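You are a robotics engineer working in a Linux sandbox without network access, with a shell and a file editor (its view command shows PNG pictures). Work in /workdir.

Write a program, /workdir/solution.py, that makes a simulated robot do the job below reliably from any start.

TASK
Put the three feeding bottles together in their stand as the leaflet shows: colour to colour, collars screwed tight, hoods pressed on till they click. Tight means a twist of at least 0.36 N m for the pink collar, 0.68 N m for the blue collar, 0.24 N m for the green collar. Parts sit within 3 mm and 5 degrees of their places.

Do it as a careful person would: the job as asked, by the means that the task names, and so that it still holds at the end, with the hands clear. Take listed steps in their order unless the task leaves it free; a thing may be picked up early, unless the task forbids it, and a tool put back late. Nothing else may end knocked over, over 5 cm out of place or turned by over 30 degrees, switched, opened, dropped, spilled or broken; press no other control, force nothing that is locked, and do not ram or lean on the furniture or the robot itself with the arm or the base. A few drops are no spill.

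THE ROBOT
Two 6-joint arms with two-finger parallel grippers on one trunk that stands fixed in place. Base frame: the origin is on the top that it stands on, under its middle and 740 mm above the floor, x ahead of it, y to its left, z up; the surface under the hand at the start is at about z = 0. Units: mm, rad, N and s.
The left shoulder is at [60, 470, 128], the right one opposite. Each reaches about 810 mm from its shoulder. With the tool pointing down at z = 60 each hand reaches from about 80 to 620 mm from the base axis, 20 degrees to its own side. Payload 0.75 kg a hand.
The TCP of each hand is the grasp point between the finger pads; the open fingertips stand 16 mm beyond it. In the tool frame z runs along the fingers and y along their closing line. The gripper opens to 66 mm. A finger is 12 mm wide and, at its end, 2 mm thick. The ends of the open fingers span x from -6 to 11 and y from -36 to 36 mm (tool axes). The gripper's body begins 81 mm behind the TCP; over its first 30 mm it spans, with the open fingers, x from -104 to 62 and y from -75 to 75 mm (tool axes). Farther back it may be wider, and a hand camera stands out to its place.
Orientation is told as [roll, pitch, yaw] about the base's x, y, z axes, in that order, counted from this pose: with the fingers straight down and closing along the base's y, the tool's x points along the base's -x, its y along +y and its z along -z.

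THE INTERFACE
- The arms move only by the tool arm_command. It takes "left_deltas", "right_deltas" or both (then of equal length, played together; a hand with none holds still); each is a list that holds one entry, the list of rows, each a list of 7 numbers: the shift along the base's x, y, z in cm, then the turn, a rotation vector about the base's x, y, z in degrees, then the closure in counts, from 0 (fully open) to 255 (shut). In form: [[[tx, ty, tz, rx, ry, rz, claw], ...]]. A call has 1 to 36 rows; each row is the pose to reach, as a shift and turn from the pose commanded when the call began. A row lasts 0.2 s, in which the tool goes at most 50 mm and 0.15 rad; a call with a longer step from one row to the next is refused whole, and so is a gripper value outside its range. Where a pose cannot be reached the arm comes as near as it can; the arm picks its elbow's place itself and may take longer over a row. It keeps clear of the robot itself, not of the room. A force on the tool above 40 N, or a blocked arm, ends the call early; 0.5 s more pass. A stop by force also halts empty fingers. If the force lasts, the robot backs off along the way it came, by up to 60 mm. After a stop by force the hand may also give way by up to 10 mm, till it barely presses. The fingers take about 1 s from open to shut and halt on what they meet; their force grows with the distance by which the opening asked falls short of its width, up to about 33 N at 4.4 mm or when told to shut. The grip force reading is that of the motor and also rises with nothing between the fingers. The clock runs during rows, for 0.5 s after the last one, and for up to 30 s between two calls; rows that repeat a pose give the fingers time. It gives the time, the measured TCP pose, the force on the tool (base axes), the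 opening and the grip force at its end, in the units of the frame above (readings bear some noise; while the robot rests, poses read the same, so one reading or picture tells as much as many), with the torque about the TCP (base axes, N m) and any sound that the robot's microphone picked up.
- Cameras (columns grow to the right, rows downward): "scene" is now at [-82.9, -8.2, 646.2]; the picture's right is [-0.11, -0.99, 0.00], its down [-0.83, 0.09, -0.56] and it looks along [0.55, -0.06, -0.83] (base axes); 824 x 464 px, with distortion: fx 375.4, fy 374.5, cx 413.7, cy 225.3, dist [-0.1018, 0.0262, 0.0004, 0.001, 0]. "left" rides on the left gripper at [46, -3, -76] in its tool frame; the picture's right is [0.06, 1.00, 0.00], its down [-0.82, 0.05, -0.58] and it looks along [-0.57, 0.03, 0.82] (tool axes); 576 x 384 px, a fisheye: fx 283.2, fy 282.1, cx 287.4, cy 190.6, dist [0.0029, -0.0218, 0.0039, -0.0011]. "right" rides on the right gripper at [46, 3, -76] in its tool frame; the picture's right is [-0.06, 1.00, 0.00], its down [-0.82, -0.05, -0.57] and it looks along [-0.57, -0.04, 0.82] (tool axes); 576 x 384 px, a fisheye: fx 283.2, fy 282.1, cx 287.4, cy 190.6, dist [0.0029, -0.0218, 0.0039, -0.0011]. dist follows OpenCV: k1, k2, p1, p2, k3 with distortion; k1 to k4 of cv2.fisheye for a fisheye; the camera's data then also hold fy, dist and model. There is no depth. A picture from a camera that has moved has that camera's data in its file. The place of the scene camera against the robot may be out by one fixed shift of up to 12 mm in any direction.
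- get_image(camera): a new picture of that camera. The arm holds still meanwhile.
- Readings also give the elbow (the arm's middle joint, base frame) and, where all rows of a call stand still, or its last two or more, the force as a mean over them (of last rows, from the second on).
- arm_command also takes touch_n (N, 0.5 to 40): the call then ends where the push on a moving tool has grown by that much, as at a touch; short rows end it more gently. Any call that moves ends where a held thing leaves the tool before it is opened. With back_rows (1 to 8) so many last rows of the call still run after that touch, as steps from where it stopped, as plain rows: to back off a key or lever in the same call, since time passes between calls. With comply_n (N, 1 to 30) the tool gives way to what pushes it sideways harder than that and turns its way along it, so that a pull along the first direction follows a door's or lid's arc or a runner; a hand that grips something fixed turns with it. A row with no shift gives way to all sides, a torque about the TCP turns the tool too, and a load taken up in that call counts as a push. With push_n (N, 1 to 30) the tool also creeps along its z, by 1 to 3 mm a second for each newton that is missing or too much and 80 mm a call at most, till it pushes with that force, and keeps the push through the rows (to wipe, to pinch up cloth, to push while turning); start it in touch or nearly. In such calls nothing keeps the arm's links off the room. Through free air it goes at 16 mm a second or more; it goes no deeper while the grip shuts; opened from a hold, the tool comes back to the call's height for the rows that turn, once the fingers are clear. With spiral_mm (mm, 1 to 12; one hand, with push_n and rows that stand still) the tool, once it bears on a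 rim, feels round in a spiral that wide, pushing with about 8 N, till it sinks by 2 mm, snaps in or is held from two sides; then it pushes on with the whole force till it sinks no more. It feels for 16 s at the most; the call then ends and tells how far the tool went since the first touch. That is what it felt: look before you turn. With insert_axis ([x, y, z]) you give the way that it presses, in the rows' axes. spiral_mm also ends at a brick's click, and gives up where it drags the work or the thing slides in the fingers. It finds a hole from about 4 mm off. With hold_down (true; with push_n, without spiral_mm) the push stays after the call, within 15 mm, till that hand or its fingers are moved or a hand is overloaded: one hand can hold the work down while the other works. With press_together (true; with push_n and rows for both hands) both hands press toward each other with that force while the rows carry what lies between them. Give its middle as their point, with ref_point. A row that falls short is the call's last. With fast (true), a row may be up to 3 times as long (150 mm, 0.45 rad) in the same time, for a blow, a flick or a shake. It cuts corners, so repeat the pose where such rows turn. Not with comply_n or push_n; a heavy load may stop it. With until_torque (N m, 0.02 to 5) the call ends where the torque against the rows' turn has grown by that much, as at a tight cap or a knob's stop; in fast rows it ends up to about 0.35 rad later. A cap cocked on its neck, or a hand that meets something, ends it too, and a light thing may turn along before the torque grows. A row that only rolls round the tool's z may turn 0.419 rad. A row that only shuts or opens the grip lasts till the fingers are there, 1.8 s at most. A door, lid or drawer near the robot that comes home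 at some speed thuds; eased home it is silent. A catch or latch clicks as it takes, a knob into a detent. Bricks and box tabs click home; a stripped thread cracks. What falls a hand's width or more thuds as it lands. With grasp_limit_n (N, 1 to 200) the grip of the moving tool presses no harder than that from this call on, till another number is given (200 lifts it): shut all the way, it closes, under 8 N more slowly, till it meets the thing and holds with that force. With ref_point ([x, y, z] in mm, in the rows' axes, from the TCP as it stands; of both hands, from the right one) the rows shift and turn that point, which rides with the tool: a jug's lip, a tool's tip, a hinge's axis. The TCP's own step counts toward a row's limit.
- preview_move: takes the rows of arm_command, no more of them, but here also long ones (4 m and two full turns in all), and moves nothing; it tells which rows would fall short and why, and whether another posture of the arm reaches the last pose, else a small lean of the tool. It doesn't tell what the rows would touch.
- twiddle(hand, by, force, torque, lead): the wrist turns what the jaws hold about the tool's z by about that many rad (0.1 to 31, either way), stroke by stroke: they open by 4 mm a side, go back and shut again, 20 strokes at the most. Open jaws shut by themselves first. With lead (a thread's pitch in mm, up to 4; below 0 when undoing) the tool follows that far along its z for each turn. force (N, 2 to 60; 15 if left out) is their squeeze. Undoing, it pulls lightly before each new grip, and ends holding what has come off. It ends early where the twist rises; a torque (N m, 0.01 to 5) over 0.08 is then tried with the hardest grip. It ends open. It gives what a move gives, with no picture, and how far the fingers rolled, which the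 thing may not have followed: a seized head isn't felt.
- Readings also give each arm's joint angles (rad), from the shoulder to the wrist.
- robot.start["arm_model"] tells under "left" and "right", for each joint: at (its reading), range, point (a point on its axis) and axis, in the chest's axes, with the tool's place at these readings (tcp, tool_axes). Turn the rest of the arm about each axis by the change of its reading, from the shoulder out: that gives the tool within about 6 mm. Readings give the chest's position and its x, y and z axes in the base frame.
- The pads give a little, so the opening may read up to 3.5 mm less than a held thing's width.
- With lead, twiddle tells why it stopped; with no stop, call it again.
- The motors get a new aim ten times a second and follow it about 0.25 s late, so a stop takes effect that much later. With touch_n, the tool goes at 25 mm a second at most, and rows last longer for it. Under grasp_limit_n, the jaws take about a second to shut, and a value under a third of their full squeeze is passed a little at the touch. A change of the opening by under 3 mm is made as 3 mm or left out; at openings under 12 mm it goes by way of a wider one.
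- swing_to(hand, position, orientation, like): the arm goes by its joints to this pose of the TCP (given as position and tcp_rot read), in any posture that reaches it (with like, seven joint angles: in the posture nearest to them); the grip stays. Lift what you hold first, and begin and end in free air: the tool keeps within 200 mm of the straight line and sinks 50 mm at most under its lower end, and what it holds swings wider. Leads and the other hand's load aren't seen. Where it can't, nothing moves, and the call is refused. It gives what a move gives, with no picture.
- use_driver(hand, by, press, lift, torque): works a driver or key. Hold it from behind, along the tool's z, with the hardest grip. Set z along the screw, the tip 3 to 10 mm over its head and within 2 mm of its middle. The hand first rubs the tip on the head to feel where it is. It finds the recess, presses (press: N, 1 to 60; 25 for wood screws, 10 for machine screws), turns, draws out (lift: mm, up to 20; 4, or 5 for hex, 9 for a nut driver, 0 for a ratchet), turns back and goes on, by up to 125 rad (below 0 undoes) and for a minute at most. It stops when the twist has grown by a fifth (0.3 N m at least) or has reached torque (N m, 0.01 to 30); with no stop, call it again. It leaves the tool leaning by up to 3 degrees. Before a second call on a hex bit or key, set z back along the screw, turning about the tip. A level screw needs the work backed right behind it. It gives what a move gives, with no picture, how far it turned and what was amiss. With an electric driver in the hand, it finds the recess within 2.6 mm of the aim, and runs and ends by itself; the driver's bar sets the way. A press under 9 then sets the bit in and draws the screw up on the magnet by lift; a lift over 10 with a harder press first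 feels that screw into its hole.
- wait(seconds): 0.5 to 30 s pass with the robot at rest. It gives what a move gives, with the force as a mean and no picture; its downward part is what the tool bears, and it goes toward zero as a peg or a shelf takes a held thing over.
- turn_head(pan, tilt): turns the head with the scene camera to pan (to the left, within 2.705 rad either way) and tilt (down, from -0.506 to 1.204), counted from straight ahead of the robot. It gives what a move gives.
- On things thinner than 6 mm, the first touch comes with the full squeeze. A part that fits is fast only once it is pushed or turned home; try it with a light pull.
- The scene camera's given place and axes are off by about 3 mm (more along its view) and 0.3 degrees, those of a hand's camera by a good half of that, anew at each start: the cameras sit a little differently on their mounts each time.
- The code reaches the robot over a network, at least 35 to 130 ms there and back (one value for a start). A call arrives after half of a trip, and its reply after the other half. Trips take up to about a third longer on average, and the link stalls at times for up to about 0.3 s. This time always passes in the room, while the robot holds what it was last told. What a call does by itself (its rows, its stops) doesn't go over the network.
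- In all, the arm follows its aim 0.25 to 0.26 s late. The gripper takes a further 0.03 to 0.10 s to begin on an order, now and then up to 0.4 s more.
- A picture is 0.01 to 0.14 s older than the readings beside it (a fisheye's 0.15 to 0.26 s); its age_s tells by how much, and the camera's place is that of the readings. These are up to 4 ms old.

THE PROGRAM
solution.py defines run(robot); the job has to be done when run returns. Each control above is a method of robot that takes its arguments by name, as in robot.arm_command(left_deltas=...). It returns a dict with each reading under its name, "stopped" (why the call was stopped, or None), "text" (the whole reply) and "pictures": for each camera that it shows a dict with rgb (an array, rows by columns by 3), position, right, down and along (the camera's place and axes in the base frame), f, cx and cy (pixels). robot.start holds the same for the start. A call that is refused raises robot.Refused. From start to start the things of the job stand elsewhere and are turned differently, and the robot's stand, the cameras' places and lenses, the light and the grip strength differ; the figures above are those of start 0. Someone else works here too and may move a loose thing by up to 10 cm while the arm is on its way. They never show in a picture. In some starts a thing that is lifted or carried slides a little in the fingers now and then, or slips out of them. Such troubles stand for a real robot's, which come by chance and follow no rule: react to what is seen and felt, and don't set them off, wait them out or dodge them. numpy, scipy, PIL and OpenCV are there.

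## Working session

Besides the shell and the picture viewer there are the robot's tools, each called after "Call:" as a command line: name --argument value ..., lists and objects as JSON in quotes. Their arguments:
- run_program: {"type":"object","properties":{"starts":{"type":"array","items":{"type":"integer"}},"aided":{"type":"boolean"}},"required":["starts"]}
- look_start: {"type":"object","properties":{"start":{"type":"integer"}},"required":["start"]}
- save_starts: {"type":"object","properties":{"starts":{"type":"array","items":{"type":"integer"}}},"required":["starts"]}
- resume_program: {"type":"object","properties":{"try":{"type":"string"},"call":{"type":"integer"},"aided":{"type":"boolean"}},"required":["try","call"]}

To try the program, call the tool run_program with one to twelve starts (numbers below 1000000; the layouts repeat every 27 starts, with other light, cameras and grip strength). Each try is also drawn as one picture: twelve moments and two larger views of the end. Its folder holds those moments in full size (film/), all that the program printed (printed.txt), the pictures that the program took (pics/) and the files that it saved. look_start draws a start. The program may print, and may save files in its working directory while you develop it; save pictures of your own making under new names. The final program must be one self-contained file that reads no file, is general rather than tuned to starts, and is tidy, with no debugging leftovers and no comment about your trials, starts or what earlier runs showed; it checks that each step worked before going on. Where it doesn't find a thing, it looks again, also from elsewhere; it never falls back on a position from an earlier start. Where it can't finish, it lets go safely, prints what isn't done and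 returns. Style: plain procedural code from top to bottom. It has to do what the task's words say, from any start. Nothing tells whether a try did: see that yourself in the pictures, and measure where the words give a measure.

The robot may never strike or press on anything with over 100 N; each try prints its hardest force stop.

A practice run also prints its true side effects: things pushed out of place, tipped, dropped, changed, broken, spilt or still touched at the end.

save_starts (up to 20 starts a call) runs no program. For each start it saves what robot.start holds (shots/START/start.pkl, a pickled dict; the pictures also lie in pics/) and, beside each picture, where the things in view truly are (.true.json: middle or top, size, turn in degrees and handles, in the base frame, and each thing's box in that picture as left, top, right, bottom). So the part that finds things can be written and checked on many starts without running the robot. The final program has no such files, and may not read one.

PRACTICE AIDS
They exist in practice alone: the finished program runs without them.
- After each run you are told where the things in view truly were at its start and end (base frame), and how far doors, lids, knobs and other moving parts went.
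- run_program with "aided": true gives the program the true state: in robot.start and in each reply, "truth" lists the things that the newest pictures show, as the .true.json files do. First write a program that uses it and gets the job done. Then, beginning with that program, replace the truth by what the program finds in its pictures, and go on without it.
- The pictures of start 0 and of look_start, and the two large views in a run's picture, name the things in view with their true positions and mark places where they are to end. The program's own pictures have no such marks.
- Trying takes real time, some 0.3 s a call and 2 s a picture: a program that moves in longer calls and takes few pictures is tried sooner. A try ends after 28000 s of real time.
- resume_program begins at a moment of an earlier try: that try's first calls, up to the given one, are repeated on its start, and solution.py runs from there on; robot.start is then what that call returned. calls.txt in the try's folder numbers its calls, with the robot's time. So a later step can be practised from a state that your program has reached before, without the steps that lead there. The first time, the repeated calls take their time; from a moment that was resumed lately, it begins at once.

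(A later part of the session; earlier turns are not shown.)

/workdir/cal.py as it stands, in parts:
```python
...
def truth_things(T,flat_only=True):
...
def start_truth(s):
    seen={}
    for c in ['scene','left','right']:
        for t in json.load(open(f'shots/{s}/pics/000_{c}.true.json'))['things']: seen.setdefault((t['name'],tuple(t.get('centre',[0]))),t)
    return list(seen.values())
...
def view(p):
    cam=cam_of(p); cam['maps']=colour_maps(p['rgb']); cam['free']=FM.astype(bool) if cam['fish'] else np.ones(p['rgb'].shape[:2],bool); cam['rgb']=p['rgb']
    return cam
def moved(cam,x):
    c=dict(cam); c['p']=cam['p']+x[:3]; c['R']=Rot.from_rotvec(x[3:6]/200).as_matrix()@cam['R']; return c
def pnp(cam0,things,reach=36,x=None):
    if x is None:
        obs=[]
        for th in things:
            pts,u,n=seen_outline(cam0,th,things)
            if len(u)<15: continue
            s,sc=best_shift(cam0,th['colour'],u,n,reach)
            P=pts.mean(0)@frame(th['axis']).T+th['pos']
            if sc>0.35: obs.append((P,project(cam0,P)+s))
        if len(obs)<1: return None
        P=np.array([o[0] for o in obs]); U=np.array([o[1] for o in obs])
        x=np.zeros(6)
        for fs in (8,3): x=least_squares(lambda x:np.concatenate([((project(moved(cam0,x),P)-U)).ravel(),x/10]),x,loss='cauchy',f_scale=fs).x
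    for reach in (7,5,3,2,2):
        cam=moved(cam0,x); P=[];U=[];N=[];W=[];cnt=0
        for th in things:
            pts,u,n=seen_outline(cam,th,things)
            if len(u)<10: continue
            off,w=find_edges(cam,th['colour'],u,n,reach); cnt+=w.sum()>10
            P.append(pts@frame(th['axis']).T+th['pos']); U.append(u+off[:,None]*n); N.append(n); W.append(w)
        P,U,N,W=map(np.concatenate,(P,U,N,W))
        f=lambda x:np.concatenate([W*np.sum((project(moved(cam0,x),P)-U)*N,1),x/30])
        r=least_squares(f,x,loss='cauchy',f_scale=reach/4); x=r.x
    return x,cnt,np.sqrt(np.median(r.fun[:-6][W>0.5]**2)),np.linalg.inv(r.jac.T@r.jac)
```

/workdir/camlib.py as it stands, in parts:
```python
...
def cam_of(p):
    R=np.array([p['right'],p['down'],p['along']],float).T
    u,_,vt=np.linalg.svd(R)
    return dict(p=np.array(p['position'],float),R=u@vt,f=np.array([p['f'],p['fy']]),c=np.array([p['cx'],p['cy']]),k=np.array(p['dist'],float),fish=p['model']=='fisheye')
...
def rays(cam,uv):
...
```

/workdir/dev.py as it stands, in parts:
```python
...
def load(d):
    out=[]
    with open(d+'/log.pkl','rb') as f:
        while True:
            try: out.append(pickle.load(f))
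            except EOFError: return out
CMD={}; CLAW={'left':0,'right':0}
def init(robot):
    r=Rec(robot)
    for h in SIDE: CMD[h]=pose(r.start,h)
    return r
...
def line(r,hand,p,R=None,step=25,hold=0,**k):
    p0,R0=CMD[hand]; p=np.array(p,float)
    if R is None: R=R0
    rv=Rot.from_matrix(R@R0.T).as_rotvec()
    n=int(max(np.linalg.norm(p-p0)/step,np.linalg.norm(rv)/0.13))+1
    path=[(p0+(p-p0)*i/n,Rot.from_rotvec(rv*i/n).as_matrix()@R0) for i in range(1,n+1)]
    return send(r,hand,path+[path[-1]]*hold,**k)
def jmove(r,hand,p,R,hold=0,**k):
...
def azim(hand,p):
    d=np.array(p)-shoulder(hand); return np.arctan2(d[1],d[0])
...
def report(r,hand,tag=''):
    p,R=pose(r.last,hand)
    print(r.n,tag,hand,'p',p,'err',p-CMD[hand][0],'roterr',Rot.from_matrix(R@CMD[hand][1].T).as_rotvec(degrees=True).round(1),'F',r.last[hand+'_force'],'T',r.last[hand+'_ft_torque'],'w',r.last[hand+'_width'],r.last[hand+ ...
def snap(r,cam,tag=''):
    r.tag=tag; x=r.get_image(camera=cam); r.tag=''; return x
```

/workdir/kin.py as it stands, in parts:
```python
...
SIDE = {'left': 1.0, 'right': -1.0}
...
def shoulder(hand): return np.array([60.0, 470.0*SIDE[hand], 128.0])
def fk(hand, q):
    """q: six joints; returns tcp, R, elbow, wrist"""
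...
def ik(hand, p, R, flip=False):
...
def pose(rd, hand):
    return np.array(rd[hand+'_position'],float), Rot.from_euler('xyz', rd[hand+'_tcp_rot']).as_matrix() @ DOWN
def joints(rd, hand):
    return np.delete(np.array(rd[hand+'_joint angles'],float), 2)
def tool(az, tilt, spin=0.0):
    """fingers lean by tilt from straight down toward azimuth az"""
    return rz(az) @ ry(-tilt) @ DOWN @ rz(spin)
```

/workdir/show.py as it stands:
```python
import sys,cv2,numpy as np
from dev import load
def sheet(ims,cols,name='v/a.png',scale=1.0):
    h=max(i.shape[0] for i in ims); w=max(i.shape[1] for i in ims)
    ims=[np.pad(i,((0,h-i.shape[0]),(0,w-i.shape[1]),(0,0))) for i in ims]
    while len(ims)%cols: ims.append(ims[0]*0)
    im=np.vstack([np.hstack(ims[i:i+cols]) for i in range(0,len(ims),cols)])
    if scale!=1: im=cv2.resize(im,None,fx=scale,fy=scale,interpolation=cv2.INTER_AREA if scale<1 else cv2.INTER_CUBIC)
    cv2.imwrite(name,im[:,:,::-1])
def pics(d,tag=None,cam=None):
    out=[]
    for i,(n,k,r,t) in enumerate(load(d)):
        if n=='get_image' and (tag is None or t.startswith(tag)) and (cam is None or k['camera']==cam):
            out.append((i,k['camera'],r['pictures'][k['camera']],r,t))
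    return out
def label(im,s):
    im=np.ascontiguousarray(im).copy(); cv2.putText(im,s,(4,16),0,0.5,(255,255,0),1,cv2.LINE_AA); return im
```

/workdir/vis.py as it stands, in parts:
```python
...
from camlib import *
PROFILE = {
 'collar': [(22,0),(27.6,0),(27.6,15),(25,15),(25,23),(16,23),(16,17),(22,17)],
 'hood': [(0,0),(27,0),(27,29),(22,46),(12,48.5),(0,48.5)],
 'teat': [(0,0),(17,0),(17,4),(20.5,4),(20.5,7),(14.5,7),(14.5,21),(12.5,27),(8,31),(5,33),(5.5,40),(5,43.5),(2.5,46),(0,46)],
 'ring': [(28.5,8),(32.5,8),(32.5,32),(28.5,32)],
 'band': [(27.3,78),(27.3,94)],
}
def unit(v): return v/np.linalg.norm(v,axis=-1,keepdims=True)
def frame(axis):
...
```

```bash
cd /workdir; sed -i 's/^        P,U,N,W=map(np.concatenate,(P,U,N,W))/        if not P: return None\n&/' cal.py; time python3 prof.py 2>&1 | tail -58
```

```text
21 4 right [ 3.9   4.66 -2.41 -6.03 -4.22  3.44] 6 0.4
21 7 right [ 5.72  3.6   1.84 -5.38  0.98  4.92] 2 0.36
21 10 right [-1.18  1.36 -2.26 -6.19  3.63  7.08] 2 0.35
21 13 right [ 4.09  4.57  1.02 -4.96 -3.61  5.29] 8 0.63
21 16 right [ 3.54  5.93 -1.67 -6.25 -2.9   3.38] 3 0.31
21 19 right [-3.06  5.36 -0.26 -8.23 -4.19 -3.65] 2 0.4
21 22 right [-2.34  2.13 -2.56 -4.36 -6.04  0.75] 6 0.4
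21 25 right [ 1.62  5.09 -2.59 -4.35 -7.08  3.89] 10 0.48
21 28 right [ 1.2   4.98 -0.9  -2.28 -5.96  6.46] 11 0.54
21 31 right [-3.85  2.89 -3.03 -6.91  1.15  6.89] 6 0.52
21 34 right [ 3.34  3.93 -0.6  -2.98 -5.97  4.97] 13 0.52
21 46 left [ 9.33  2.23 -0.79  1.51  3.95 -1.19] 5 0.43
21 49 left [-4.29 -3.78 -0.19  5.53 -9.18  1.03] 3 0.36
21 52 left [ 4.6  -2.37  2.91  5.09  2.92 -3.93] 3 0.41
21 55 left [ 8.7   3.62 -1.65  0.82  3.49 -1.2 ] 5 0.44
21 58 left [15.54 -4.13 13.81  2.25 11.29  0.01] 7 0.53
21 61 left [ 3.28 -1.98 -0.55 -1.29  0.32 -1.7 ] 6 0.61
21 64 left [ 2.6  -3.17 -1.65 -0.75 -1.51 -1.92] 6 0.45
12 3 scene [-9.38 -0.91  4.86 -0.03  1.68 -1.34] 15 0.41
12 5 scene [-10.03  -1.7    4.88  -0.31   1.51  -1.36] 15 0.44
12 7 left [-1.54 -4.66  5.22 -7.74  3.7   9.12] 9 0.39
12 9 left [ -2.06  -2.22   5.11 -11.7    5.38   8.71] 10 0.43
12 11 left [ -3.16  -0.61   3.14 -12.19   5.23   8.27] 9 0.4
12 13 left [ -4.73   0.51   3.34 -11.31   6.13   8.48] 9 0.44
12 15 left [  1.56   0.67   6.61 -12.24   6.5    8.3 ] 11 0.47
12 17 left [ -2.32  -0.25   7.24 -12.2    7.83   7.86] 7 0.51
12 19 left [ -0.91   1.15   6.47 -13.49   8.88   9.97] 4 0.29
12 23 left [ -4.97   1.68   9.28 -13.11   4.76   9.3 ] 4 0.42
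12 25 left [ -2.88  -0.26   2.26 -13.64   1.72   8.87] 7 0.39
12 27 left [ 3.74 -2.86  3.1  -9.05  3.79  8.65] 7 0.43
12 29 left [-3.92 -1.28  1.06 -9.69  2.1   9.27] 14 0.47
12 31 left [-1.76 -4.35  4.96 -8.01  3.75  9.16] 9 0.4
12 34 right [-3.57  2.4   0.41 -2.98 -4.35  1.33] 9 0.35
12 36 right [-3.18  2.49  2.13 -3.46 -3.99  2.1 ] 8 0.55
12 38 right [-2.75  2.17  1.29 -2.01 -3.46  1.01] 8 0.45
12 40 right [-2.82  1.79  2.55 -2.58 -3.61  1.2 ] 9 0.43
12 42 right [-3.89  3.03  1.19 -2.48 -3.83  1.03] 11 0.36
12 44 right [-5.87  4.41  2.8  -3.12 -4.83  0.98] 6 0.37
12 46 right [-9.89  2.2  -7.8   2.87 -3.31 -0.54] 3 0.34
12 48 right [-3.51  2.93 -1.2  -0.6  -3.93  4.06] 2 0.15
12 50 right [-2.    3.35  2.22 -3.36 -3.3   2.7 ] 4 0.39
12 52 right [-3.54  2.75 -0.28 -3.26 -3.64  1.3 ] 7 0.39
12 54 right [-2.15  4.45  2.52 -5.63 -2.89  1.41] 8 0.4
12 56 right [-2.64  2.18  3.48 -4.   -4.16  1.59] 13 0.45
12 58 right [-3.53  2.25  0.   -2.82 -4.53  1.38] 10 0.36
0 {'collar': (-0.21, 0.39), 'hood': (-0.38, 0.47), 'teat': (-0.27, 0.59), 'ring': (-0.5, 0.59), 'band': (0.16, 0.25)}
1 {'collar': (-0.07, 0.3), 'hood': (-0.11, 0.29), 'teat': (-0.1, 0.41), 'ring': (-0.12, 0.31), 'band': (0.01, 0.14)}
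2 {'collar': (-0.05, 0.26), 'hood': (-0.05, 0.27), 'teat': (-0.06, 0.33), 'ring': (-0.06, 0.29), 'band': (-0.02, 0.14)}
3 {'collar': (-0.02, 0.24), 'hood': (-0.02, 0.25), 'teat': (-0.01, 0.28), 'ring': (-0.03, 0.28), 'band': (-0.02, 0.13)}
4 {'collar': (-0.02, 0.21), 'hood': (-0.02, 0.25), 'teat': (-0.01, 0.26), 'ring': (-0.02, 0.28), 'band': (-0.02, 0.13)}
5 {'collar': (-0.01, 0.21), 'hood': (-0.02, 0.25), 'teat': (-0.01, 0.26), 'ring': (-0.02, 0.27), 'band': (-0.02, 0.13)}
collar [(22.6, 0.0), (27.2, -0.0), (27.5, 16.0), (24.9, 15.0), (23.6, 22.5), (15.6, 23.5), (15.9, 17.0), (22.0, 17.0)]
hood [(0.0, -0.0), (26.7, -0.0), (27.0, 27.4), (20.1, 45.9), (12.5, 48.7), (0.0, 48.5)]
teat [(0.0, -0.0), (13.6, 0.0), (17.0, 4.3), (19.5, 6.6), (20.3, 8.8), (14.6, 7.0), (14.6, 21.3), (12.2, 27.0), (7.9, 30.9), (5.2, 33.3), (5.6, 40.0), (4.7, 44.0), (2.4, 45.7), (-0.0, 46.5)]
ring [(28.3, 9.9), (31.9, 9.6), (32.2, 32.0), (27.5, 28.8)]
band [(27.1, 77.1), (27.0, 93.9)]
[('ring', [-0.1, 0.2]), ('ring', [-0.1, 0.1]), ('ring', [-0.0, -0.1]), ('band', [-0.0, -0.0]), ('teat', [0.1, 0.0]), ('teat', [0.1, -0.0]), ('band', [-0.0, -0.0]), ('teat', [0.1, -0.0]), ('collar', [0.1, 0.0]), ('hood', [-0.0, 0.1]), ('collar', [-0.1, -0.0]), ('hood', [0.0, -0.0]), ('collar', [-0.1, -0.1]), ('hood', [-0.0, -0.0])]
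[('ring', [-0.1, -0.1]), ('ring', [-0.2, -0.0]), ('ring', [-0.3, 0.2]), ('band', [-0.0, -0.0]), ('teat', [0.1, -0.0]), ('band', [0.0, 0.0]), ('teat', [0.1, 0.0]), ('band', [-0.0, 0.0]), ('teat', [0.1, -0.0]), ('collar', [-0.0, -0.0]), ('hood', [0.0, 0.0]), ('collar', [0.0, 0.1]), ('hood', [-0.0, 0.0]), ('collar', [-0.1, -0.1]), ('hood', [0.0, -0.0])]
real	0m21.018s
user	0m29.817s
sys	0m0.539s
```

```bash
cd /workdir; python3 - <<'EOF'
import re
s=open('vis.py').read()
a=s.index('PROFILE = {'); b=s.index('def unit')
s=s[:a]+'''PROFILE = {
 'collar': [(22,0),(27.3,0),(27.5,16),(24,16),(23.7,22.7),(15.7,23),(15.7,17),(22,17)],
 'hood': [(0,0),(26.8,0),(27,27.5),(20.2,46),(12.5,48.5),(0,48.5)],
 'teat': [(0,0),(14,0),(17,4),(17,6),(20,6),(20.2,9),(14.6,9),(14.6,21.3),(12.2,27),(7.9,31),(5.2,33.3),(5.6,40),(4.7,44),(2.4,46),(0,46)],
 'ring': [(28,10),(32,10),(32.1,32),(28,32)],
 'band': [(27.1,77),(27.1,94)],
}
'''+s[b:]
open('vis.py','w').write(s)
EOF
cat > solution.py <<'EOF'
import sys; sys.path.insert(0,'/workdir')
from dev import *
def run(robot):
    r=init(robot)
    d=np.radians
    jmove(r,'right',[300,-480,280],tool(0,0),hold=2)
    jmove(r,'left',[300,480,280],tool(0,0),hold=2)
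    r.turn_head(pan=0.0,tilt=0.95); snap(r,'scene','clear')
    rng=np.random.default_rng(1)
    for h in ('left','right'):
        s=SIDE[h]
        n=0
        while n<24:
            p=np.array([rng.uniform(340,520),s*rng.uniform(-60,330),rng.uniform(190,280)])
            R=tool(azim(h,p)+d(rng.uniform(-50,30))*s,d(rng.uniform(-15,55)),d(rng.uniform(-70,70)) if n%2 else 0)
            q=ik(h,p,R)
            if q is None or q[2]<0.35 or q[4]>2.05 or q[4]<0.4 or abs(q[5])>2.5: continue
            eye=p+R@[46,0,-76]; look=R@[0,0,1]*0.95+R@[-0.3,0,0]
            if look[2]>-0.5: continue
            hit=eye-look*eye[2]/look[2]
            if not(380<hit[0]<620 and -300<hit[1]<220): continue
            jmove(r,h,p,R,hold=2); snap(r,h,'cal'); n+=1
        jmove(r,h,[300,480*s,280],tool(0,0),hold=2)
    h='right'
    jmove(r,h,[330,-520,200],tool(0,d(-25)),hold=2)
    for c in (0,60,120,180,255,0):
        line(r,h,CMD[h][0],claw=c,hold=4); report(r,h); snap(r,h,'finger')
EOF
```

```text
(no output)
```

Call:
run_program --starts '[12,39,20]' --aided true

```text
start 12: the program ran to its end; ended at 156 s after 115 calls; force stops 0; side effects: none; picture: runs/006_start12/film.png
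truly, at the start (base frame, mm): bottle stand middle [467.0, -20.0, 24.0], turned 90.0 degrees; pink feeding bottle middle [412.0, 270.0, 71.0], turned 90.0 degrees; latex teat middle [602.0, -260.0, 31.0], turned 90.0 degrees; blue feeding bottle middle [459.0, -322.0, 71.0], turned -14.0 degrees; latex teat middle [353.0, -148.0, 31.0], turned -114.0 degrees; green feeding bottle middle [425.0, -233.0, 71.0], turned 117.0 degrees; latex teat middle [545.0, 208.0, 31.0], turned 37.0 degrees; pink collar middle [622.0, 21.0, 20.0], turned -108.0 degrees; pink hood middle [559.0, -327.0, 32.0], turned -10.0 degrees; blue collar middle [638.0, 298.0, 20.0], turned 123.0 degrees; blue hood middle [490.0, 288.0, 32.0], turned 69.0 degrees; green collar middle [633.0, -84.0, 20.0], turned 28.0 degrees; green hood middle [360.0, 109.0, 32.0], turned 77.0 degrees; bottle leaflet middle [203.0, 2.0, 133.0], turned 91.0 degrees; bottle mat middle [502.0, -20.0, 4.0], turned 90.0 degrees; orange t-shirt middle [313.0, 508.0, 32.0], its own corners (two of the hem, then the upper outer ends) [[317.0, 429.0, 1.0], [309.0, 501.0, 1.0], [411.0, 557.0, 1.0], [236.0, 453.0, 1.0]], the middle of its top edge [336.0, 592.0, 5.0], 20% lying open
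truly, at the end (base frame, mm): bottle stand middle [467.0, -20.0, 24.0], turned 90.0 degrees; pink feeding bottle middle [412.0, 270.0, 71.0], turned 90.0 degrees; latex teat middle [602.0, -260.0, 31.0], turned 90.0 degrees; blue feeding bottle middle [459.0, -322.0, 71.0], turned -14.0 degrees; latex teat middle [353.0, -148.0, 31.0], turned -114.0 degrees; green feeding bottle middle [425.0, -233.0, 71.0], turned 117.0 degrees; latex teat middle [545.0, 208.0, 31.0], turned 37.0 degrees; pink collar middle [622.0, 21.0, 20.0], turned -108.0 degrees; pink hood middle [559.0, -327.0, 32.0], turned -10.0 degrees; blue collar middle [638.0, 298.0, 20.0], turned 123.0 degrees; blue hood middle [490.0, 288.0, 32.0], turned 69.0 degrees; green collar middle [633.0, -84.0, 20.0], turned 28.0 degrees; green hood middle [360.0, 109.0, 32.0], turned 77.0 degrees; orange t-shirt middle [313.0, 508.0, 32.0], its own corners (two of the hem, then the upper outer ends) [[317.0, 429.0, 1.0], [309.0, 501.0, 1.0], [411.0, 557.0, 1.0], [236.0, 453.0, 1.0]], the middle of its top edge [336.0, 592.0, 5.0], 20% lying open
104  right p [ 326.8 -517.   204.4] err [-3.2  3.   4.4] roterr [ 1.  -0.1 -0.6] F [-3.0, 0.4, -2.3] T [0.02, -0.09, -0.02] w 66.1 0.1
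106  right p [ 326.7 -517.1  203.9] err [-3.3  2.9  3.9] roterr [ 1.2  0.2 -0.4] F [-1.8, 1.0, -0.8] T [-0.01, -0.07, -0.05] w 50.1 0.0
108  right p [ 326.9 -517.2  204. ] err [-3.1  2.8  4. ] roterr [ 1.2  0.2 -0.3] F [-1.8, 0.7, -2.0] T [-0.08, -0.06, -0.09] w 35.0 0.1
110  right p [ 327.  -517.4  204.2] err [-3.   2.6  4.2] roterr [ 1.2  0.2 -0.2] F [-2.7, 0.9, -1.0] T [-0.06, -0.04, -0.04] w 19.0 0.0
112  right p [ 327.2 -517.7  204.2] err [-2.8  2.3  4.2] roterr [ 1.3  0.1 -0.4] F [-3.0, 0.6, -0.2] T [-0.06, -0.05, 0.01] w 0.0 25.9
114  right p [ 327.4 -518.2  204.2] err [-2.6  1.8  4.2] roterr [ 1.1  0.1 -0.3] F [-1.7, 0.7, 0.6] T [0.03, 0.06, -0.01] w 65.8 0.1

start 39: the program ran to its end; ended at 150 s after 115 calls; force stops 0; side effects: none; picture: runs/006_start39/film.png
truly, at the start (base frame, mm): bottle stand middle [467.0, -20.0, 24.0], turned 90.0 degrees; pink feeding bottle middle [412.0, 270.0, 71.0], turned 90.0 degrees; latex teat middle [602.0, -260.0, 31.0], turned 90.0 degrees; blue feeding bottle middle [459.0, -322.0, 71.0], turned -14.0 degrees; latex teat middle [353.0, -148.0, 31.0], turned -114.0 degrees; green feeding bottle middle [425.0, -233.0, 71.0], turned 117.0 degrees; latex teat middle [545.0, 208.0, 31.0], turned 37.0 degrees; pink collar middle [622.0, 21.0, 20.0], turned -108.0 degrees; pink hood middle [559.0, -327.0, 32.0], turned -10.0 degrees; blue collar middle [638.0, 298.0, 20.0], turned 123.0 degrees; blue hood middle [490.0, 288.0, 32.0], turned 69.0 degrees; green collar middle [633.0, -84.0, 20.0], turned 28.0 degrees; green hood middle [360.0, 109.0, 32.0], turned 77.0 degrees; bottle leaflet middle [203.0, 2.0, 133.0], turned 91.0 degrees; bottle mat middle [502.0, -20.0, 4.0], turned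 90.0 degrees; orange t-shirt middle [313.0, 508.0, 32.0], its own corners (two of the hem, then the upper outer ends) [[317.0, 429.0, 1.0], [309.0, 501.0, 1.0], [411.0, 557.0, 1.0], [236.0, 453.0, 1.0]], the middle of its top edge [336.0, 592.0, 5.0], 20% lying open
truly, at the end (base frame, mm): bottle stand middle [467.0, -20.0, 24.0], turned 90.0 degrees; pink feeding bottle middle [412.0, 270.0, 71.0], turned 90.0 degrees; latex teat middle [602.0, -260.0, 31.0], turned 90.0 degrees; blue feeding bottle middle [459.0, -322.0, 71.0], turned -14.0 degrees; latex teat middle [353.0, -148.0, 31.0], turned -114.0 degrees; green feeding bottle middle [425.0, -233.0, 71.0], turned 117.0 degrees; latex teat middle [545.0, 208.0, 31.0], turned 37.0 degrees; pink collar middle [622.0, 21.0, 20.0], turned -108.0 degrees; pink hood middle [559.0, -327.0, 32.0], turned -10.0 degrees; blue collar middle [638.0, 298.0, 20.0], turned 123.0 degrees; blue hood middle [490.0, 288.0, 32.0], turned 69.0 degrees; green collar middle [633.0, -84.0, 20.0], turned 28.0 degrees; green hood middle [360.0, 109.0, 32.0], turned 77.0 degrees; orange t-shirt middle [313.0, 508.0, 32.0], its own corners (two of the hem, then the upper outer ends) [[317.0, 429.0, 1.0], [309.0, 501.0, 1.0], [411.0, 557.0, 1.0], [236.0, 453.0, 1.0]], the middle of its top edge [336.0, 592.0, 5.0], 20% lying open
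104  right p [ 327.2 -517.6  203.7] err [-2.8  2.4  3.7] roterr [ 0.9  0.1 -0.4] F [-4.5, 1.8, -2.2] T [-0.02, -0.09, -0.05] w 65.9 0.0
106  right p [ 327.5 -517.7  203.8] err [-2.5  2.3  3.8] roterr [ 0.9  0.1 -0.3] F [-4.4, 1.6, -1.6] T [-0.04, -0.03, -0.06] w 50.0 0.0
108  right p [ 327.6 -517.8  203.9] err [-2.4  2.2  3.9] roterr [ 1.   0.1 -0.2] F [-2.5, 1.3, -1.4] T [-0.03, -0.04, -0.04] w 35.0 0.1
110  right p [ 327.9 -518.3  204.2] err [-2.1  1.7  4.2] roterr [ 1.  -0.  -0.3] F [-2.5, 0.1, -1.2] T [-0.06, -0.04, 0.04] w 19.0 0.1
112  right p [ 328.1 -518.3  204.3] err [-1.9  1.7  4.3] roterr [ 1.  -0.  -0.3] F [-1.8, -0.2, -1.7] T [-0.03, -0.01, 0.0] w 0.0 25.7
114  right p [ 328.3 -518.4  204.5] err [-1.7  1.6  4.5] roterr [ 1.  -0.  -0.3] F [-3.2, 0.5, -1.4] T [-0.07, -0.04, -0.05] w 65.9 0.0

start 20: the program ran to its end; ended at 149 s after 115 calls; force stops 0; side effects: none; picture: runs/006_start20/film.png
truly, at the start (base frame, mm): bottle stand middle [467.0, -20.0, 24.0], turned 90.0 degrees; pink feeding bottle middle [412.0, 270.0, 71.0], turned 90.0 degrees; latex teat middle [602.0, -260.0, 31.0], turned 90.0 degrees; blue feeding bottle middle [395.0, -364.0, 71.0], turned -125.0 degrees; latex teat middle [649.0, -51.0, 31.0], turned -87.0 degrees; green feeding bottle middle [369.0, -128.0, 71.0], turned -1.0 degrees; latex teat middle [641.0, 62.0, 31.0], turned 109.0 degrees; pink collar middle [507.0, 175.0, 20.0], turned 90.0 degrees; pink hood middle [541.0, -431.0, 24.0], turned -2.0 degrees; blue collar middle [594.0, 293.0, 20.0], turned -89.0 degrees; blue hood middle [493.0, 298.0, 32.0], turned 32.0 degrees; green collar middle [457.0, -245.0, 20.0], turned 139.0 degrees; green hood middle [373.0, -30.0, 32.0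], turned -66.0 degrees; bottle leaflet middle [199.0, -36.0, 133.0], turned 83.0 degrees; bottle mat middle [502.0, -20.0, 4.0], turned 90.0 degrees; orange t-shirt middle [313.0, 508.0, 32.0], its own corners (two of the hem, then the upper outer ends) [[317.0, 429.0, 1.0], [309.0, 501.0, 1.0], [411.0, 557.0, 1.0], [236.0, 453.0, 1.0]], the middle of its top edge [336.0, 592.0, 5.0], 20% lying open
truly, at the end (base frame, mm): bottle stand middle [467.0, -20.0, 24.0], turned 90.0 degrees; pink feeding bottle middle [412.0, 270.0, 71.0], turned 90.0 degrees; latex teat middle [602.0, -260.0, 31.0], turned 90.0 degrees; blue feeding bottle middle [395.0, -364.0, 71.0], turned -125.0 degrees; latex teat middle [649.0, -51.0, 31.0], turned -87.0 degrees; green feeding bottle middle [369.0, -128.0, 71.0], turned -1.0 degrees; latex teat middle [641.0, 62.0, 31.0], turned 109.0 degrees; pink collar middle [507.0, 175.0, 20.0], turned 90.0 degrees; pink hood middle [541.0, -431.0, 24.0], turned -2.0 degrees; blue collar middle [594.0, 293.0, 20.0], turned -89.0 degrees; blue hood middle [493.0, 298.0, 32.0], turned 32.0 degrees; green collar middle [457.0, -245.0, 20.0], turned 139.0 degrees; green hood middle [373.0, -30.0, 32.0], turned -66.0 degrees; orange t-shirt middle [313.0, 508.0, 32.0], its own corners (two of the hem, then the upper outer ends) [[317.0, 429.0, 1.0], [309.0, 501.0, 1.0], [411.0, 557.0, 1.0], [236.0, 453.0, 1.0]], the middle of its top edge [336.0, 592.0, 5.0], 20% lying open
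104  right p [ 328.7 -517.8  203.4] err [-1.3  2.2  3.4] roterr [ 1.3  0.1 -0.2] F [-4.6, 1.0, -1.6] T [-0.03, -0.08, -0.03] w 65.9 0.1
106  right p [ 328.8 -518.5  203.5] err [-1.2  1.5  3.5] roterr [ 1.2  0.1 -0.3] F [-2.6, 1.3, -1.2] T [0.06, -0.01, 0.03] w 49.9 0.0
108  right p [ 328.9 -518.5  203.6] err [-1.1  1.5  3.6] roterr [ 1.2  0.1 -0.3] F [-2.3, 0.4, -0.4] T [-0.07, -0.07, -0.06] w 35.1 0.0
110  right p [ 329.1 -518.6  203.7] err [-0.9  1.4  3.7] roterr [ 1.2  0.1 -0.3] F [-2.5, -0.3, -1.4] T [-0.04, -0.03, -0.05] w 19.1 0.1
112  right p [ 329.2 -518.6  203.8] err [-0.8  1.4  3.8] roterr [ 1.2  0.1 -0.3] F [-1.6, 1.2, -1.3] T [-0.08, -0.05, -0.03] w 0.0 25.7
114  right p [ 329.1 -518.9  204.1] err [-0.9  1.1  4.1] roterr [ 1.2 -0.  -0.3] F [-2.8, 0.9, -0.9] T [-0.09, -0.06, -0.04] w 65.5 0.1
```

```bash
cd /workdir; cat > errfit.py <<'EOF'
from cal import *
import pickle, os
if not os.path.exists('cal.pkl'):
    D={}
    for s,d in ((12,'runs/006_start12'),(39,'runs/006_start39'),(20,'runs/006_start20')):
        T=truth_things(start_truth(s%27)); L=load(d)
        for i,c,p,r,t in pics(d,'cal'):
            cam=view(p); res=pnp(cam,T)
            if res is None: continue
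            x,cnt,e,C=res
            if cnt>=4 and e<0.6:
                m=moved(cam,x); D.setdefault((s,c),[]).append(dict(p=m['p'],R=m['R'],p0=cam['p'],R0=cam['R'],C=C,rd={k:v for k,v in L[i-1][2].items() if k not in('truth','pictures')},prev=joints(L[i-3][2] if L[i-3][0]=='arm_command' else L[i-2][2],c) if 'left_position' in (L[i-3][2] if L[i-3][0]=='arm_command' else L[i-2][2]) else None))
    pickle.dump(D,open('cal.pkl','wb'))
D=pickle.load(open('cal.pkl','rb'))
def grav(h,q):
    def U(q):
        p,R,e,w=fk(h,q); s=shoulder(h)
        return 0.8*(0.7*e[2]+0.3*s[2])+0.75*(0.55*w[2]+0.45*e[2])+0.75*(w+R@[-12,0,85])[2]
    return -np.array([(U(q+1e-4*e)-U(q))/1e-4 for e in np.eye(6)])*9.81/1000
for name,use in (('off',[0]),('off+cam',[0,1]),('off+cam+sag',[0,1,2]),('off+cam+sag+base',[0,1,2,3]),('off+cam+sag+gain',[0,1,2,4]),('off+cam+sag+lash',[0,1,2,5])):
  print(name)
  for (s,h),V in D.items():
    for v in V:
        v['q']=joints(v['rd'],h); v['g']=grav(h,v['q']); P,R=pose(v['rd'],h); v['q']=ik(h,P,R)
        v['cp']=R.T@(v['p0']-P); v['cR']=R.T@v['R0']; v['L']=np.linalg.cholesky(np.linalg.inv(v['C']*4+np.eye(6)*0.3**2)).T
    cp=np.mean([v['cp'] for v in V],0); cR=Rot.from_matrix([v['cR'] for v in V]).mean().as_matrix()
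    def res(x,raw=False):
        X=np.zeros((6,6)); X[use]=x.reshape(-1,6); out=[]
        for v in V:
            lash=np.sign(v['g'])*(np.abs(v['g'])>0.01)
            p,R,_,_=fk(h,v['q']+np.radians(X[0]+X[2]*v['g']+X[4]*v['q']+X[5]*lash))
            c=p+R@(cp+X[1,:3]); Rc=R@Rot.from_rotvec(X[1,3:],degrees=True).as_matrix()@cR
            B=Rot.from_rotvec(X[3,3:],degrees=True).as_matrix(); c=B@(c-shoulder(h))+shoulder(h)+X[3,:3]; Rc=B@Rc
            e=np.concatenate([v['p']-c,Rot.from_matrix(v['R']@Rc.T).as_rotvec()*200])
            out.append(e if raw else v['L']@e)
        return np.array(out) if raw else np.concatenate(out+[x/5])
    r=least_squares(res,np.zeros(6*len(use)),loss='soft_l1'); e=res(r.x,True)
    print('  ',s,h,len(V),'cost %.0f'%r.cost,'mm',np.median(np.abs(e[:,:3]),0),'deg',np.median(np.abs(e[:,3:]),0)/200*57.3,r.x.reshape(-1,6).round(1).tolist() if len(use)!=2 else '')
EOF
time python3 errfit.py
```

```text
off
   12 left 24 cost 75 mm [1.33 0.37 0.62] deg [0.1  0.06 0.06] [[-0.8, -0.4, -0.0, 2.8, -0.5, 2.1]]
   12 right 24 cost 39 mm [0.52 0.68 0.43] deg [0.06 0.08 0.03] [[0.8, -0.2, 0.0, -1.3, -0.2, 0.3]]
   39 left 24 cost 78 mm [1.23 0.81 0.77] deg [0.11 0.1  0.07] [[-1.1, -1.0, 0.9, 2.8, -0.9, 1.9]]
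   39 right 24 cost 36 mm [0.61 0.49 0.32] deg [0.07 0.1  0.07] [[0.6, 0.1, -0.3, -1.4, -0.2, 0.0]]
   20 left 24 cost 68 mm [0.62 0.9  0.34] deg [0.08 0.08 0.04] [[0.5, 0.3, -0.3, -0.8, -0.8, -5.0]]
   20 right 24 cost 81 mm [1.04 0.48 0.82] deg [0.07 0.1  0.06] [[1.1, 0.6, -0.6, -1.9, -0.1, 0.3]]
off+cam
   12 left 24 cost 42 mm [0.68 0.4  0.65] deg [0.1  0.1  0.06] 
   12 right 24 cost 21 mm [0.54 0.36 0.22] deg [0.06 0.06 0.04] 
   39 left 24 cost 38 mm [0.57 0.41 0.63] deg [0.06 0.12 0.05] 
   39 right 24 cost 20 mm [0.51 0.29 0.28] deg [0.07 0.09 0.06] 
   20 left 24 cost 22 mm [0.67 0.41 0.21] deg [0.05 0.11 0.05] 
   20 right 24 cost 28 mm [0.55 0.36 0.44] deg [0.1  0.12 0.06] 
off+cam+sag
   12 left 24 cost 31 mm [0.57 0.36 0.48] deg [0.1  0.14 0.03] [[-0.8, -1.0, 1.9, 2.7, -0.7, 1.6], [-1.7, -1.2, -0.2, 0.3, -0.2, -0.4], [0.0, 0.0, -0.4, 0.8, 0.2, -2.2]]
   12 right 24 cost 17 mm [0.45 0.39 0.2 ] deg [0.07 0.08 0.04] [[0.7, -0.1, 0.6, -1.2, -0.2, 0.5], [0.6, 1.0, -0.5, 0.1, -0.0, -0.3], [-0.0, 0.0, -0.2, 0.5, 0.2, 0.3]]
   39 left 24 cost 26 mm [0.58 0.39 0.46] deg [0.06 0.11 0.05] [[-0.8, -1.1, 1.9, 2.7, -0.7, 0.3], [0.8, 1.8, -0.7, 0.1, -0.2, -1.8], [-0.0, 0.0, -0.3, 0.5, -0.1, -2.0]]
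   39 right 24 cost 17 mm [0.47 0.31 0.41] deg [0.07 0.07 0.06] [[0.6, -0.0, 0.6, -1.2, -0.1, 0.0], [-0.7, -0.0, 0.3, 0.3, 0.0, 0.0], [0.0, 0.0, -0.2, 0.5, 0.2, 0.9]]
   20 left 24 cost 21 mm [0.49 0.34 0.18] deg [0.05 0.11 0.04] [[0.4, -0.2, -0.1, -0.8, -0.6, -3.2], [-2.0, 1.3, 0.7, -0.1, -0.2, 1.9], [0.0, 0.0, 0.1, 0.3, -0.0, 0.2]]
   20 right 24 cost 22 mm [0.56 0.23 0.36] deg [0.08 0.12 0.05] [[0.8, 0.5, 1.1, -1.9, -0.1, 0.6], [-1.9, 1.4, 2.0, -0.0, 0.1, -0.6], [-0.0, -0.1, -0.4, 0.4, 0.1, 2.2]]
off+cam+sag+base
   12 left 24 cost 9 mm [0.35 0.17 0.41] deg [0.06 0.08 0.04] [[-0.4, -0.3, -0.4, 2.5, -0.6, 1.7], [-2.4, -1.5, -0.6, 0.1, -0.1, -0.3], [0.0, -0.0, 0.0, 0.3, 0.1, -0.7], [-3.5, 1.9, 0.4, -0.1, 0.4, 0.4]]
   12 right 24 cost 10 mm [0.24 0.23 0.17] deg [0.05 0.06 0.04] [[0.2, -0.2, -0.4, -1.2, -0.1, 0.3], [0.7, 0.8, -2.0, 0.0, 0.0, -0.3], [0.0, -0.0, -0.0, -0.0, -0.1, 0.2], [-2.1, 0.7, -1.3, -0.4, 0.3, 0.2]]
   39 left 24 cost 10 mm [0.33 0.24 0.37] deg [0.05 0.07 0.05] [[-0.4, -0.4, -0.1, 2.5, -0.6, 0.4], [0.0, 1.7, -1.1, 0.0, -0.1, -1.7], [-0.0, 0.0, -0.0, 0.1, -0.1, -0.3], [-3.6, 1.0, 0.0, -0.1, 0.3, 0.4]]
   39 right 24 cost 11 mm [0.37 0.27 0.27] deg [0.06 0.06 0.05] [[0.2, -0.4, 0.1, -1.2, -0.1, -0.2], [-0.4, -0.2, -0.8, 0.2, 0.0, 0.0], [-0.0, 0.0, -0.1, 0.0, 0.0, 0.7], [-1.5, 1.3, -0.8, -0.4, 0.4, 0.2]]
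   20 left 24 cost 9 mm [0.27 0.21 0.19] deg [0.05 0.06 0.03] [[0.1, 0.1, -0.1, -0.7, -0.8, -3.6], [-2.0, 1.8, 0.5, 0.1, -0.3, 1.7], [-0.0, -0.0, 0.0, 0.1, 0.2, -0.2], [-2.8, -0.9, 1.0, 0.3, -0.0, -0.1]]
   20 right 24 cost 13 mm [0.48 0.24 0.39] deg [0.05 0.07 0.06] [[0.4, -0.6, 0.6, -2.1, -0.1, 0.6], [-1.7, 1.5, 1.5, -0.0, 0.1, -0.6], [0.0, -0.0, -0.2, 0.2, 0.0, 1.6], [-0.6, 1.9, 0.0, -0.3, 0.9, 0.4]]
off+cam+sag+gain
   12 left 24 cost 22 mm [0.62 0.19 0.4 ] deg [0.09 0.12 0.04] [[-1.1, -0.0, 1.2, 2.7, 0.4, 1.6], [-1.5, -1.3, 0.5, 0.3, 0.0, -0.4], [-0.0, -0.2, -0.1, -1.3, -1.0, -0.3], [0.3, 0.8, -0.3, -1.0, -0.6, -0.0]]
   12 right 24 cost 16 mm [0.4  0.31 0.22] deg [0.06 0.09 0.04] [[0.7, -0.3, 0.4, -1.2, -0.8, 0.5], [0.3, 1.0, -1.0, 0.1, -0.1, -0.3], [0.0, 0.0, -0.2, 2.0, 0.7, -2.1], [0.0, -0.1, 0.1, 0.9, 0.4, 0.0]]
   39 left 24 cost 21 mm [0.46 0.2  0.53] deg [0.07 0.11 0.05] [[-1.0, 0.0, 0.7, 2.7, -0.2, 0.3], [0.8, 1.8, -0.1, 0.1, -0.1, -1.8], [0.0, -0.2, 0.0, -0.3, -0.7, -1.0], [0.3, 1.1, -0.2, -0.4, -0.3, -0.0]]
   39 right 24 cost 15 mm [0.39 0.35 0.34] deg [0.07 0.08 0.04] [[0.6, -0.2, 0.2, -1.2, -0.8, 0.1], [-0.9, -0.0, -0.2, 0.3, -0.1, 0.0], [-0.0, 0.0, -0.2, 1.4, 0.7, -1.1], [-0.0, -0.0, 0.2, 0.6, 0.4, 0.1]]
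   20 left 24 cost 16 mm [0.42 0.27 0.2 ] deg [0.04 0.06 0.04] [[0.4, -1.6, 1.2, -0.8, -1.5, -3.3], [-1.8, 1.4, 0.9, -0.1, -0.2, 1.8], [0.0, 0.3, -0.4, -0.4, 1.2, -0.1], [0.0, -1.2, 0.2, -0.3, 0.4, 0.0]]
   20 right 24 cost 20 mm [0.56 0.29 0.39] deg [0.07 0.13 0.04] [[0.8, 0.4, 1.0, -1.9, -0.5, 0.6], [-1.7, 1.5, 1.7, -0.1, 0.1, -0.6], [-0.0, -0.0, -0.5, 0.2, 0.5, 1.2], [-0.0, 0.0, 0.3, -0.1, 0.3, 0.1]]
off+cam+sag+lash
   12 left 24 cost 29 mm [0.56 0.32 0.47] deg [0.09 0.14 0.04] [[-0.8, -0.5, 0.9, 2.7, -0.3, 1.6], [-1.6, -1.2, -0.1, 0.3, -0.1, -0.5], [-0.0, 0.0, -0.4, 1.0, 0.1, -3.4], [0.0, -0.5, 0.9, -0.1, -0.3, 0.0]]
   12 right 24 cost 17 mm [0.46 0.38 0.2 ] deg [0.06 0.08 0.04] [[0.7, -0.1, 0.3, -1.2, -0.2, 0.5], [0.6, 1.0, -0.5, 0.1, -0.0, -0.3], [-0.0, 0.0, -0.2, 0.7, 0.3, 0.6], [-0.0, -0.1, 0.3, -0.0, -0.0, -0.0]]
   39 left 24 cost 25 mm [0.58 0.38 0.45] deg [0.07 0.1  0.04] [[-0.8, -0.5, 1.0, 2.7, -0.4, 0.3], [0.9, 1.8, -0.7, 0.1, -0.1, -1.9], [0.0, 0.0, -0.4, 0.7, -0.1, -1.6], [-0.0, -0.5, 1.0, -0.1, -0.4, -0.0]]
   39 right 24 cost 17 mm [0.47 0.3  0.41] deg [0.07 0.07 0.06] [[0.6, -0.0, 0.3, -1.2, -0.1, 0.0], [-0.7, -0.0, 0.3, 0.3, 0.0, 0.0], [0.0, 0.0, -0.2, 0.5, 0.2, 1.1], [0.0, -0.0, 0.3, 0.0, -0.0, -0.0]]
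   20 left 24 cost 20 mm [0.5  0.35 0.19] deg [0.06 0.11 0.04] [[0.4, -0.1, -0.1, -0.8, -0.3, -3.2], [-1.9, 1.3, 0.7, -0.1, -0.2, 1.9], [-0.0, 0.0, 0.1, 0.4, -0.0, 0.9], [-0.0, -0.1, -0.1, -0.0, -0.3, -0.0]]
   20 right 24 cost 21 mm [0.58 0.26 0.36] deg [0.07 0.12 0.05] [[0.8, 0.3, 0.6, -1.9, -0.1, 0.6], [-1.9, 1.4, 2.0, -0.0, 0.1, -0.6], [-0.0, -0.1, -0.4, 0.6, 0.2, 0.3], [-0.0, 0.3, 0.6, -0.0, -0.0, 0.1]]
real	1m7.422s
user	1m5.853s
sys	0m0.836s
```

```bash
cd /workdir
python3 -c "
from show import *
P=pics('runs/006_start20','finger')
g=lambda a:(255*(a/255.)**0.5).astype(np.uint8)
sheet([label(g(p['rgb']),str(i)) for i,c,p,r,t in [P[0],P[2],P[3],P[4]]],2,scale=1.5)
"
```

```text
(no output)
```

View /workdir/v/a.png

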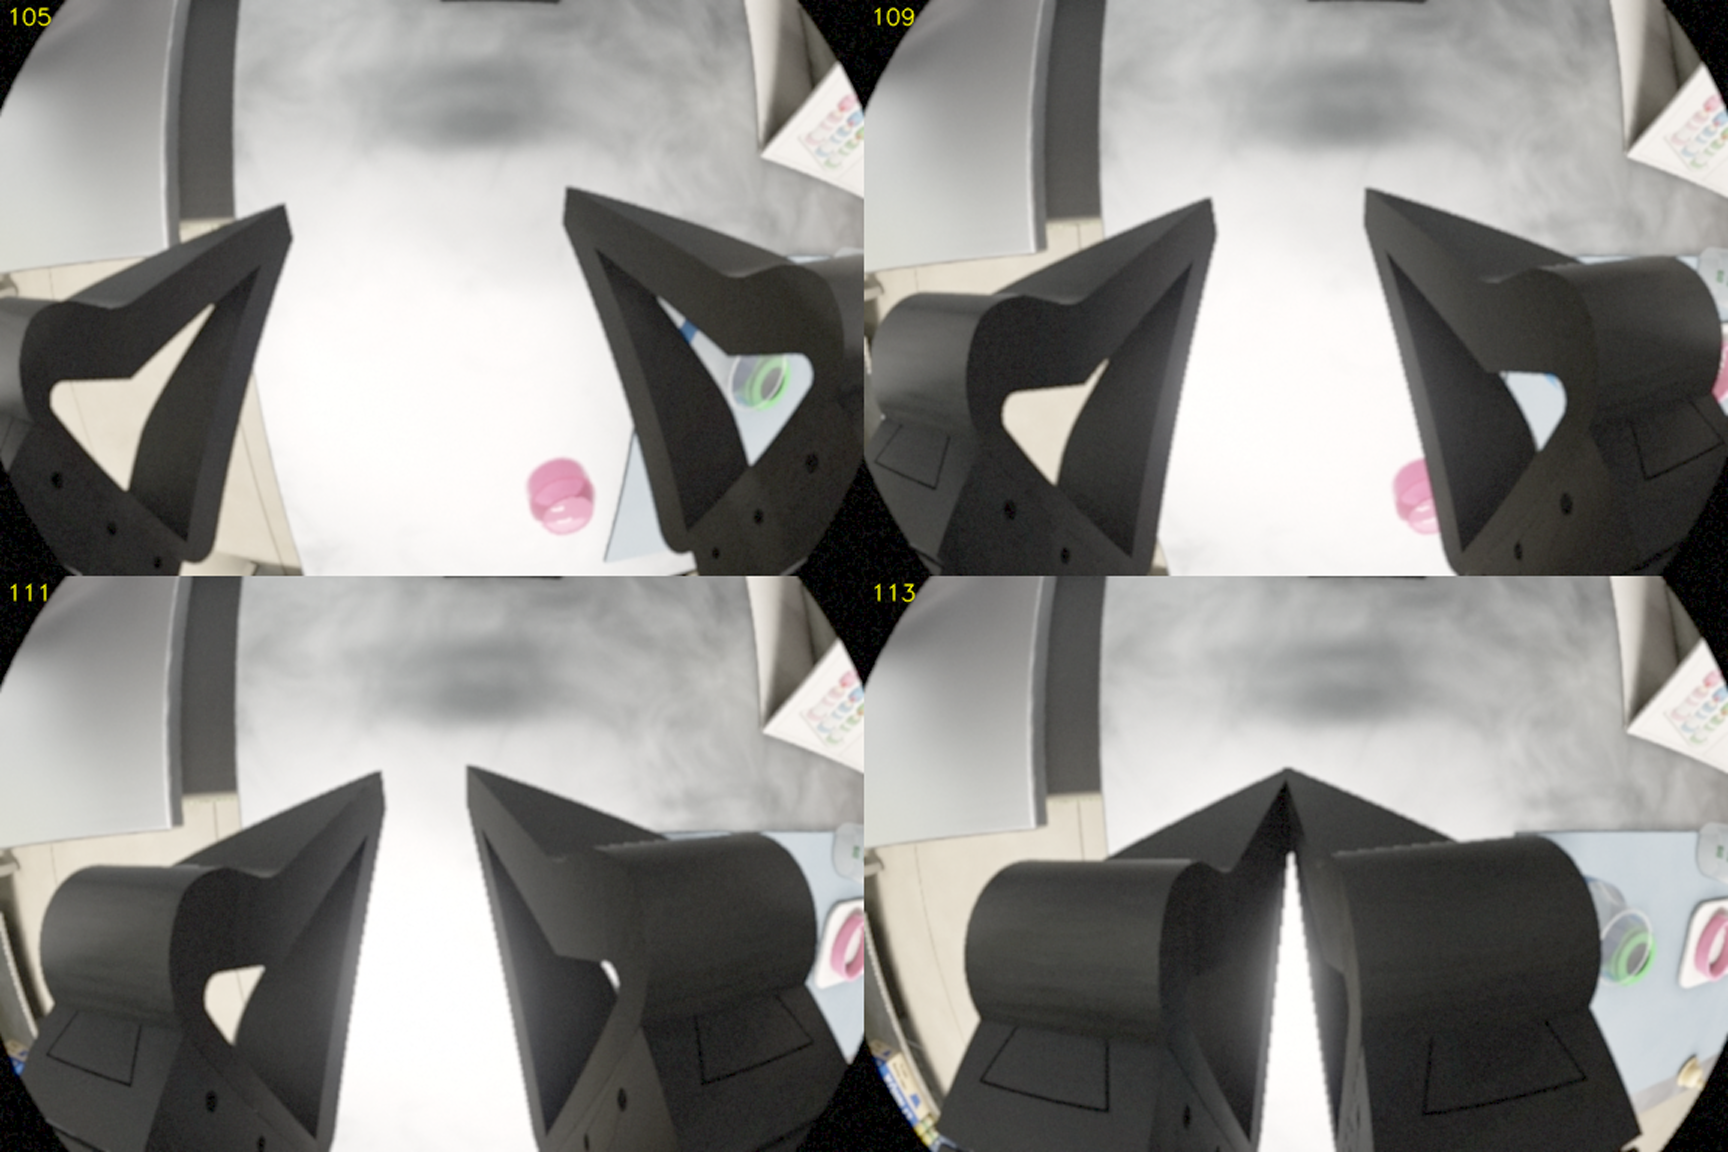

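```bash
cd /workdir; cat > t1.py <<'EOF'
from cal import *
L=load('runs/006_start20')
def toolcam(i):
    p=L[i][2]['pictures']['right']; P,R=pose(L[i-1][2],'right'); c=cam_of(p)
    c['p']=R.T@(c['p']-P)+[-1.7,1.5,1.5]; c['R']=R.T@c['R']; return c,L[i-1][2]['right_width']
def tri(obs,sgn):
    A=np.zeros((3,3));b=np.zeros(3)
    for i,uv in obs:
        c,w=toolcam(i); d=rays(c,(np.array(uv)+.5)/1.5-.5); o=c['p']-[0,sgn*w/2,0]; M=np.eye(3)-np.outer(d,d); A+=M; b+=M@o
    return np.linalg.solve(A,b)
def plane(i,uv,sgn):
    c,w=toolcam(i); d=rays(c,(np.array(uv)+.5)/1.5-.5); t=(sgn*w/2-c['p'][1])/d[1]; return (c['p']+t*d)[[0,2]]
print(toolcam(105)[0]['p'])
print('A-',tri([(105,(285,205)),(109,(347,198)),(111,(381,195))],-1),'B-',tri([(105,(292,238)),(109,(352,234)),(111,(385,231))],-1))
print('A+',tri([(105,(568,187)),(109,(503,188)),(111,(468,189))],1),'B+',tri([(105,(564,222)),(109,(501,224)),(111,(467,226))],1))
print('D-',tri([(105,(115,308)),(109,(206,303)),(111,(268,301))],-1))
print('hole corner',tri([(105,(132,378)),(109,(220,384)),(111,(264,390))],-1))
print('hole tip',tri([(105,(260,263)),(109,(328,260))],-1), 'hole far',tri([(105,(187,540)),(109,(268,557))],-1))
print('outer knob', tri([(109,(12,345)),(111,(42,350)),(113,(102,350))],-1))
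print('outer knob top', tri([(109,(48,294)),(111,(92,294)),(113,(152,289))],-1))
print('outer meets knob', tri([(105,(70,301)),(109,(130,293)),(111,(175,288)),(113,(240,284))],-1))
print('base outer', tri([(111,(40,440)),(113,(116,440))],-1))
for uv in [(285,205),(292,238),(250,385),(200,562),(115,308),(62,302),(22,380),(30,440),(260,263),(187,540),(132,378),(52,400)]: print(uv,plane(105,uv,-1))
for uv in [(568,187),(564,222),(680,552),(745,275),(790,265),(840,340),(596,248),(730,355)]: print(uv,plane(105,uv,1))
EOF
python3 t1.py
```

```text
[ 44.65   3.86 -75.03]
A- [ 7.28 -0.84 16.16] B- [-1.92 -0.92 15.64]
A+ [ 9.   -0.08 12.71] B+ [ 0.36 -0.54 11.81]
D- [ 19.44  -6.17 -40.09]
hole corner [  6.42 -10.24 -40.91]
hole tip [ 0.56 -3.33 -0.22] hole far [-18.73  -8.28 -55.82]
outer knob [ 26.08 -25.52 -55.36]
outer knob top [ 27.46 -22.67 -48.27]
outer meets knob [ 19.2  -20.95 -36.54]
base outer [ 26.65 -16.78 -64.84]
(285, 205) [ 7.77 14.13]
(292, 238) [-0.94 13.53]
(250, 385) [ -9.76 -26.45]
(200, 562) [-11.81 -61.04]
(115, 308) [ 22.87 -45.16]
(62, 302) [ 28.5  -51.55]
(22, 380) [ 26.76 -60.69]
(30, 440) [ 22.61 -64.21]
(260, 263) [ 4.3  -6.38]
(187, 540) [ -7.1  -59.33]
(132, 378) [ 14.97 -48.41]
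(52, 400) [ 22.71 -59.21]
(568, 187) [ 8.78 12.67]
(564, 222) [-0.5  13.21]
(680, 552) [ -8.64 -62.1 ]
(745, 275) [ 24.79 -47.52]
(790, 265) [ 29.25 -52.64]
(840, 340) [ 28.06 -60.95]
(596, 248) [ 4.77 -8.3 ]
(730, 355) [ 16.55 -50.05]
```

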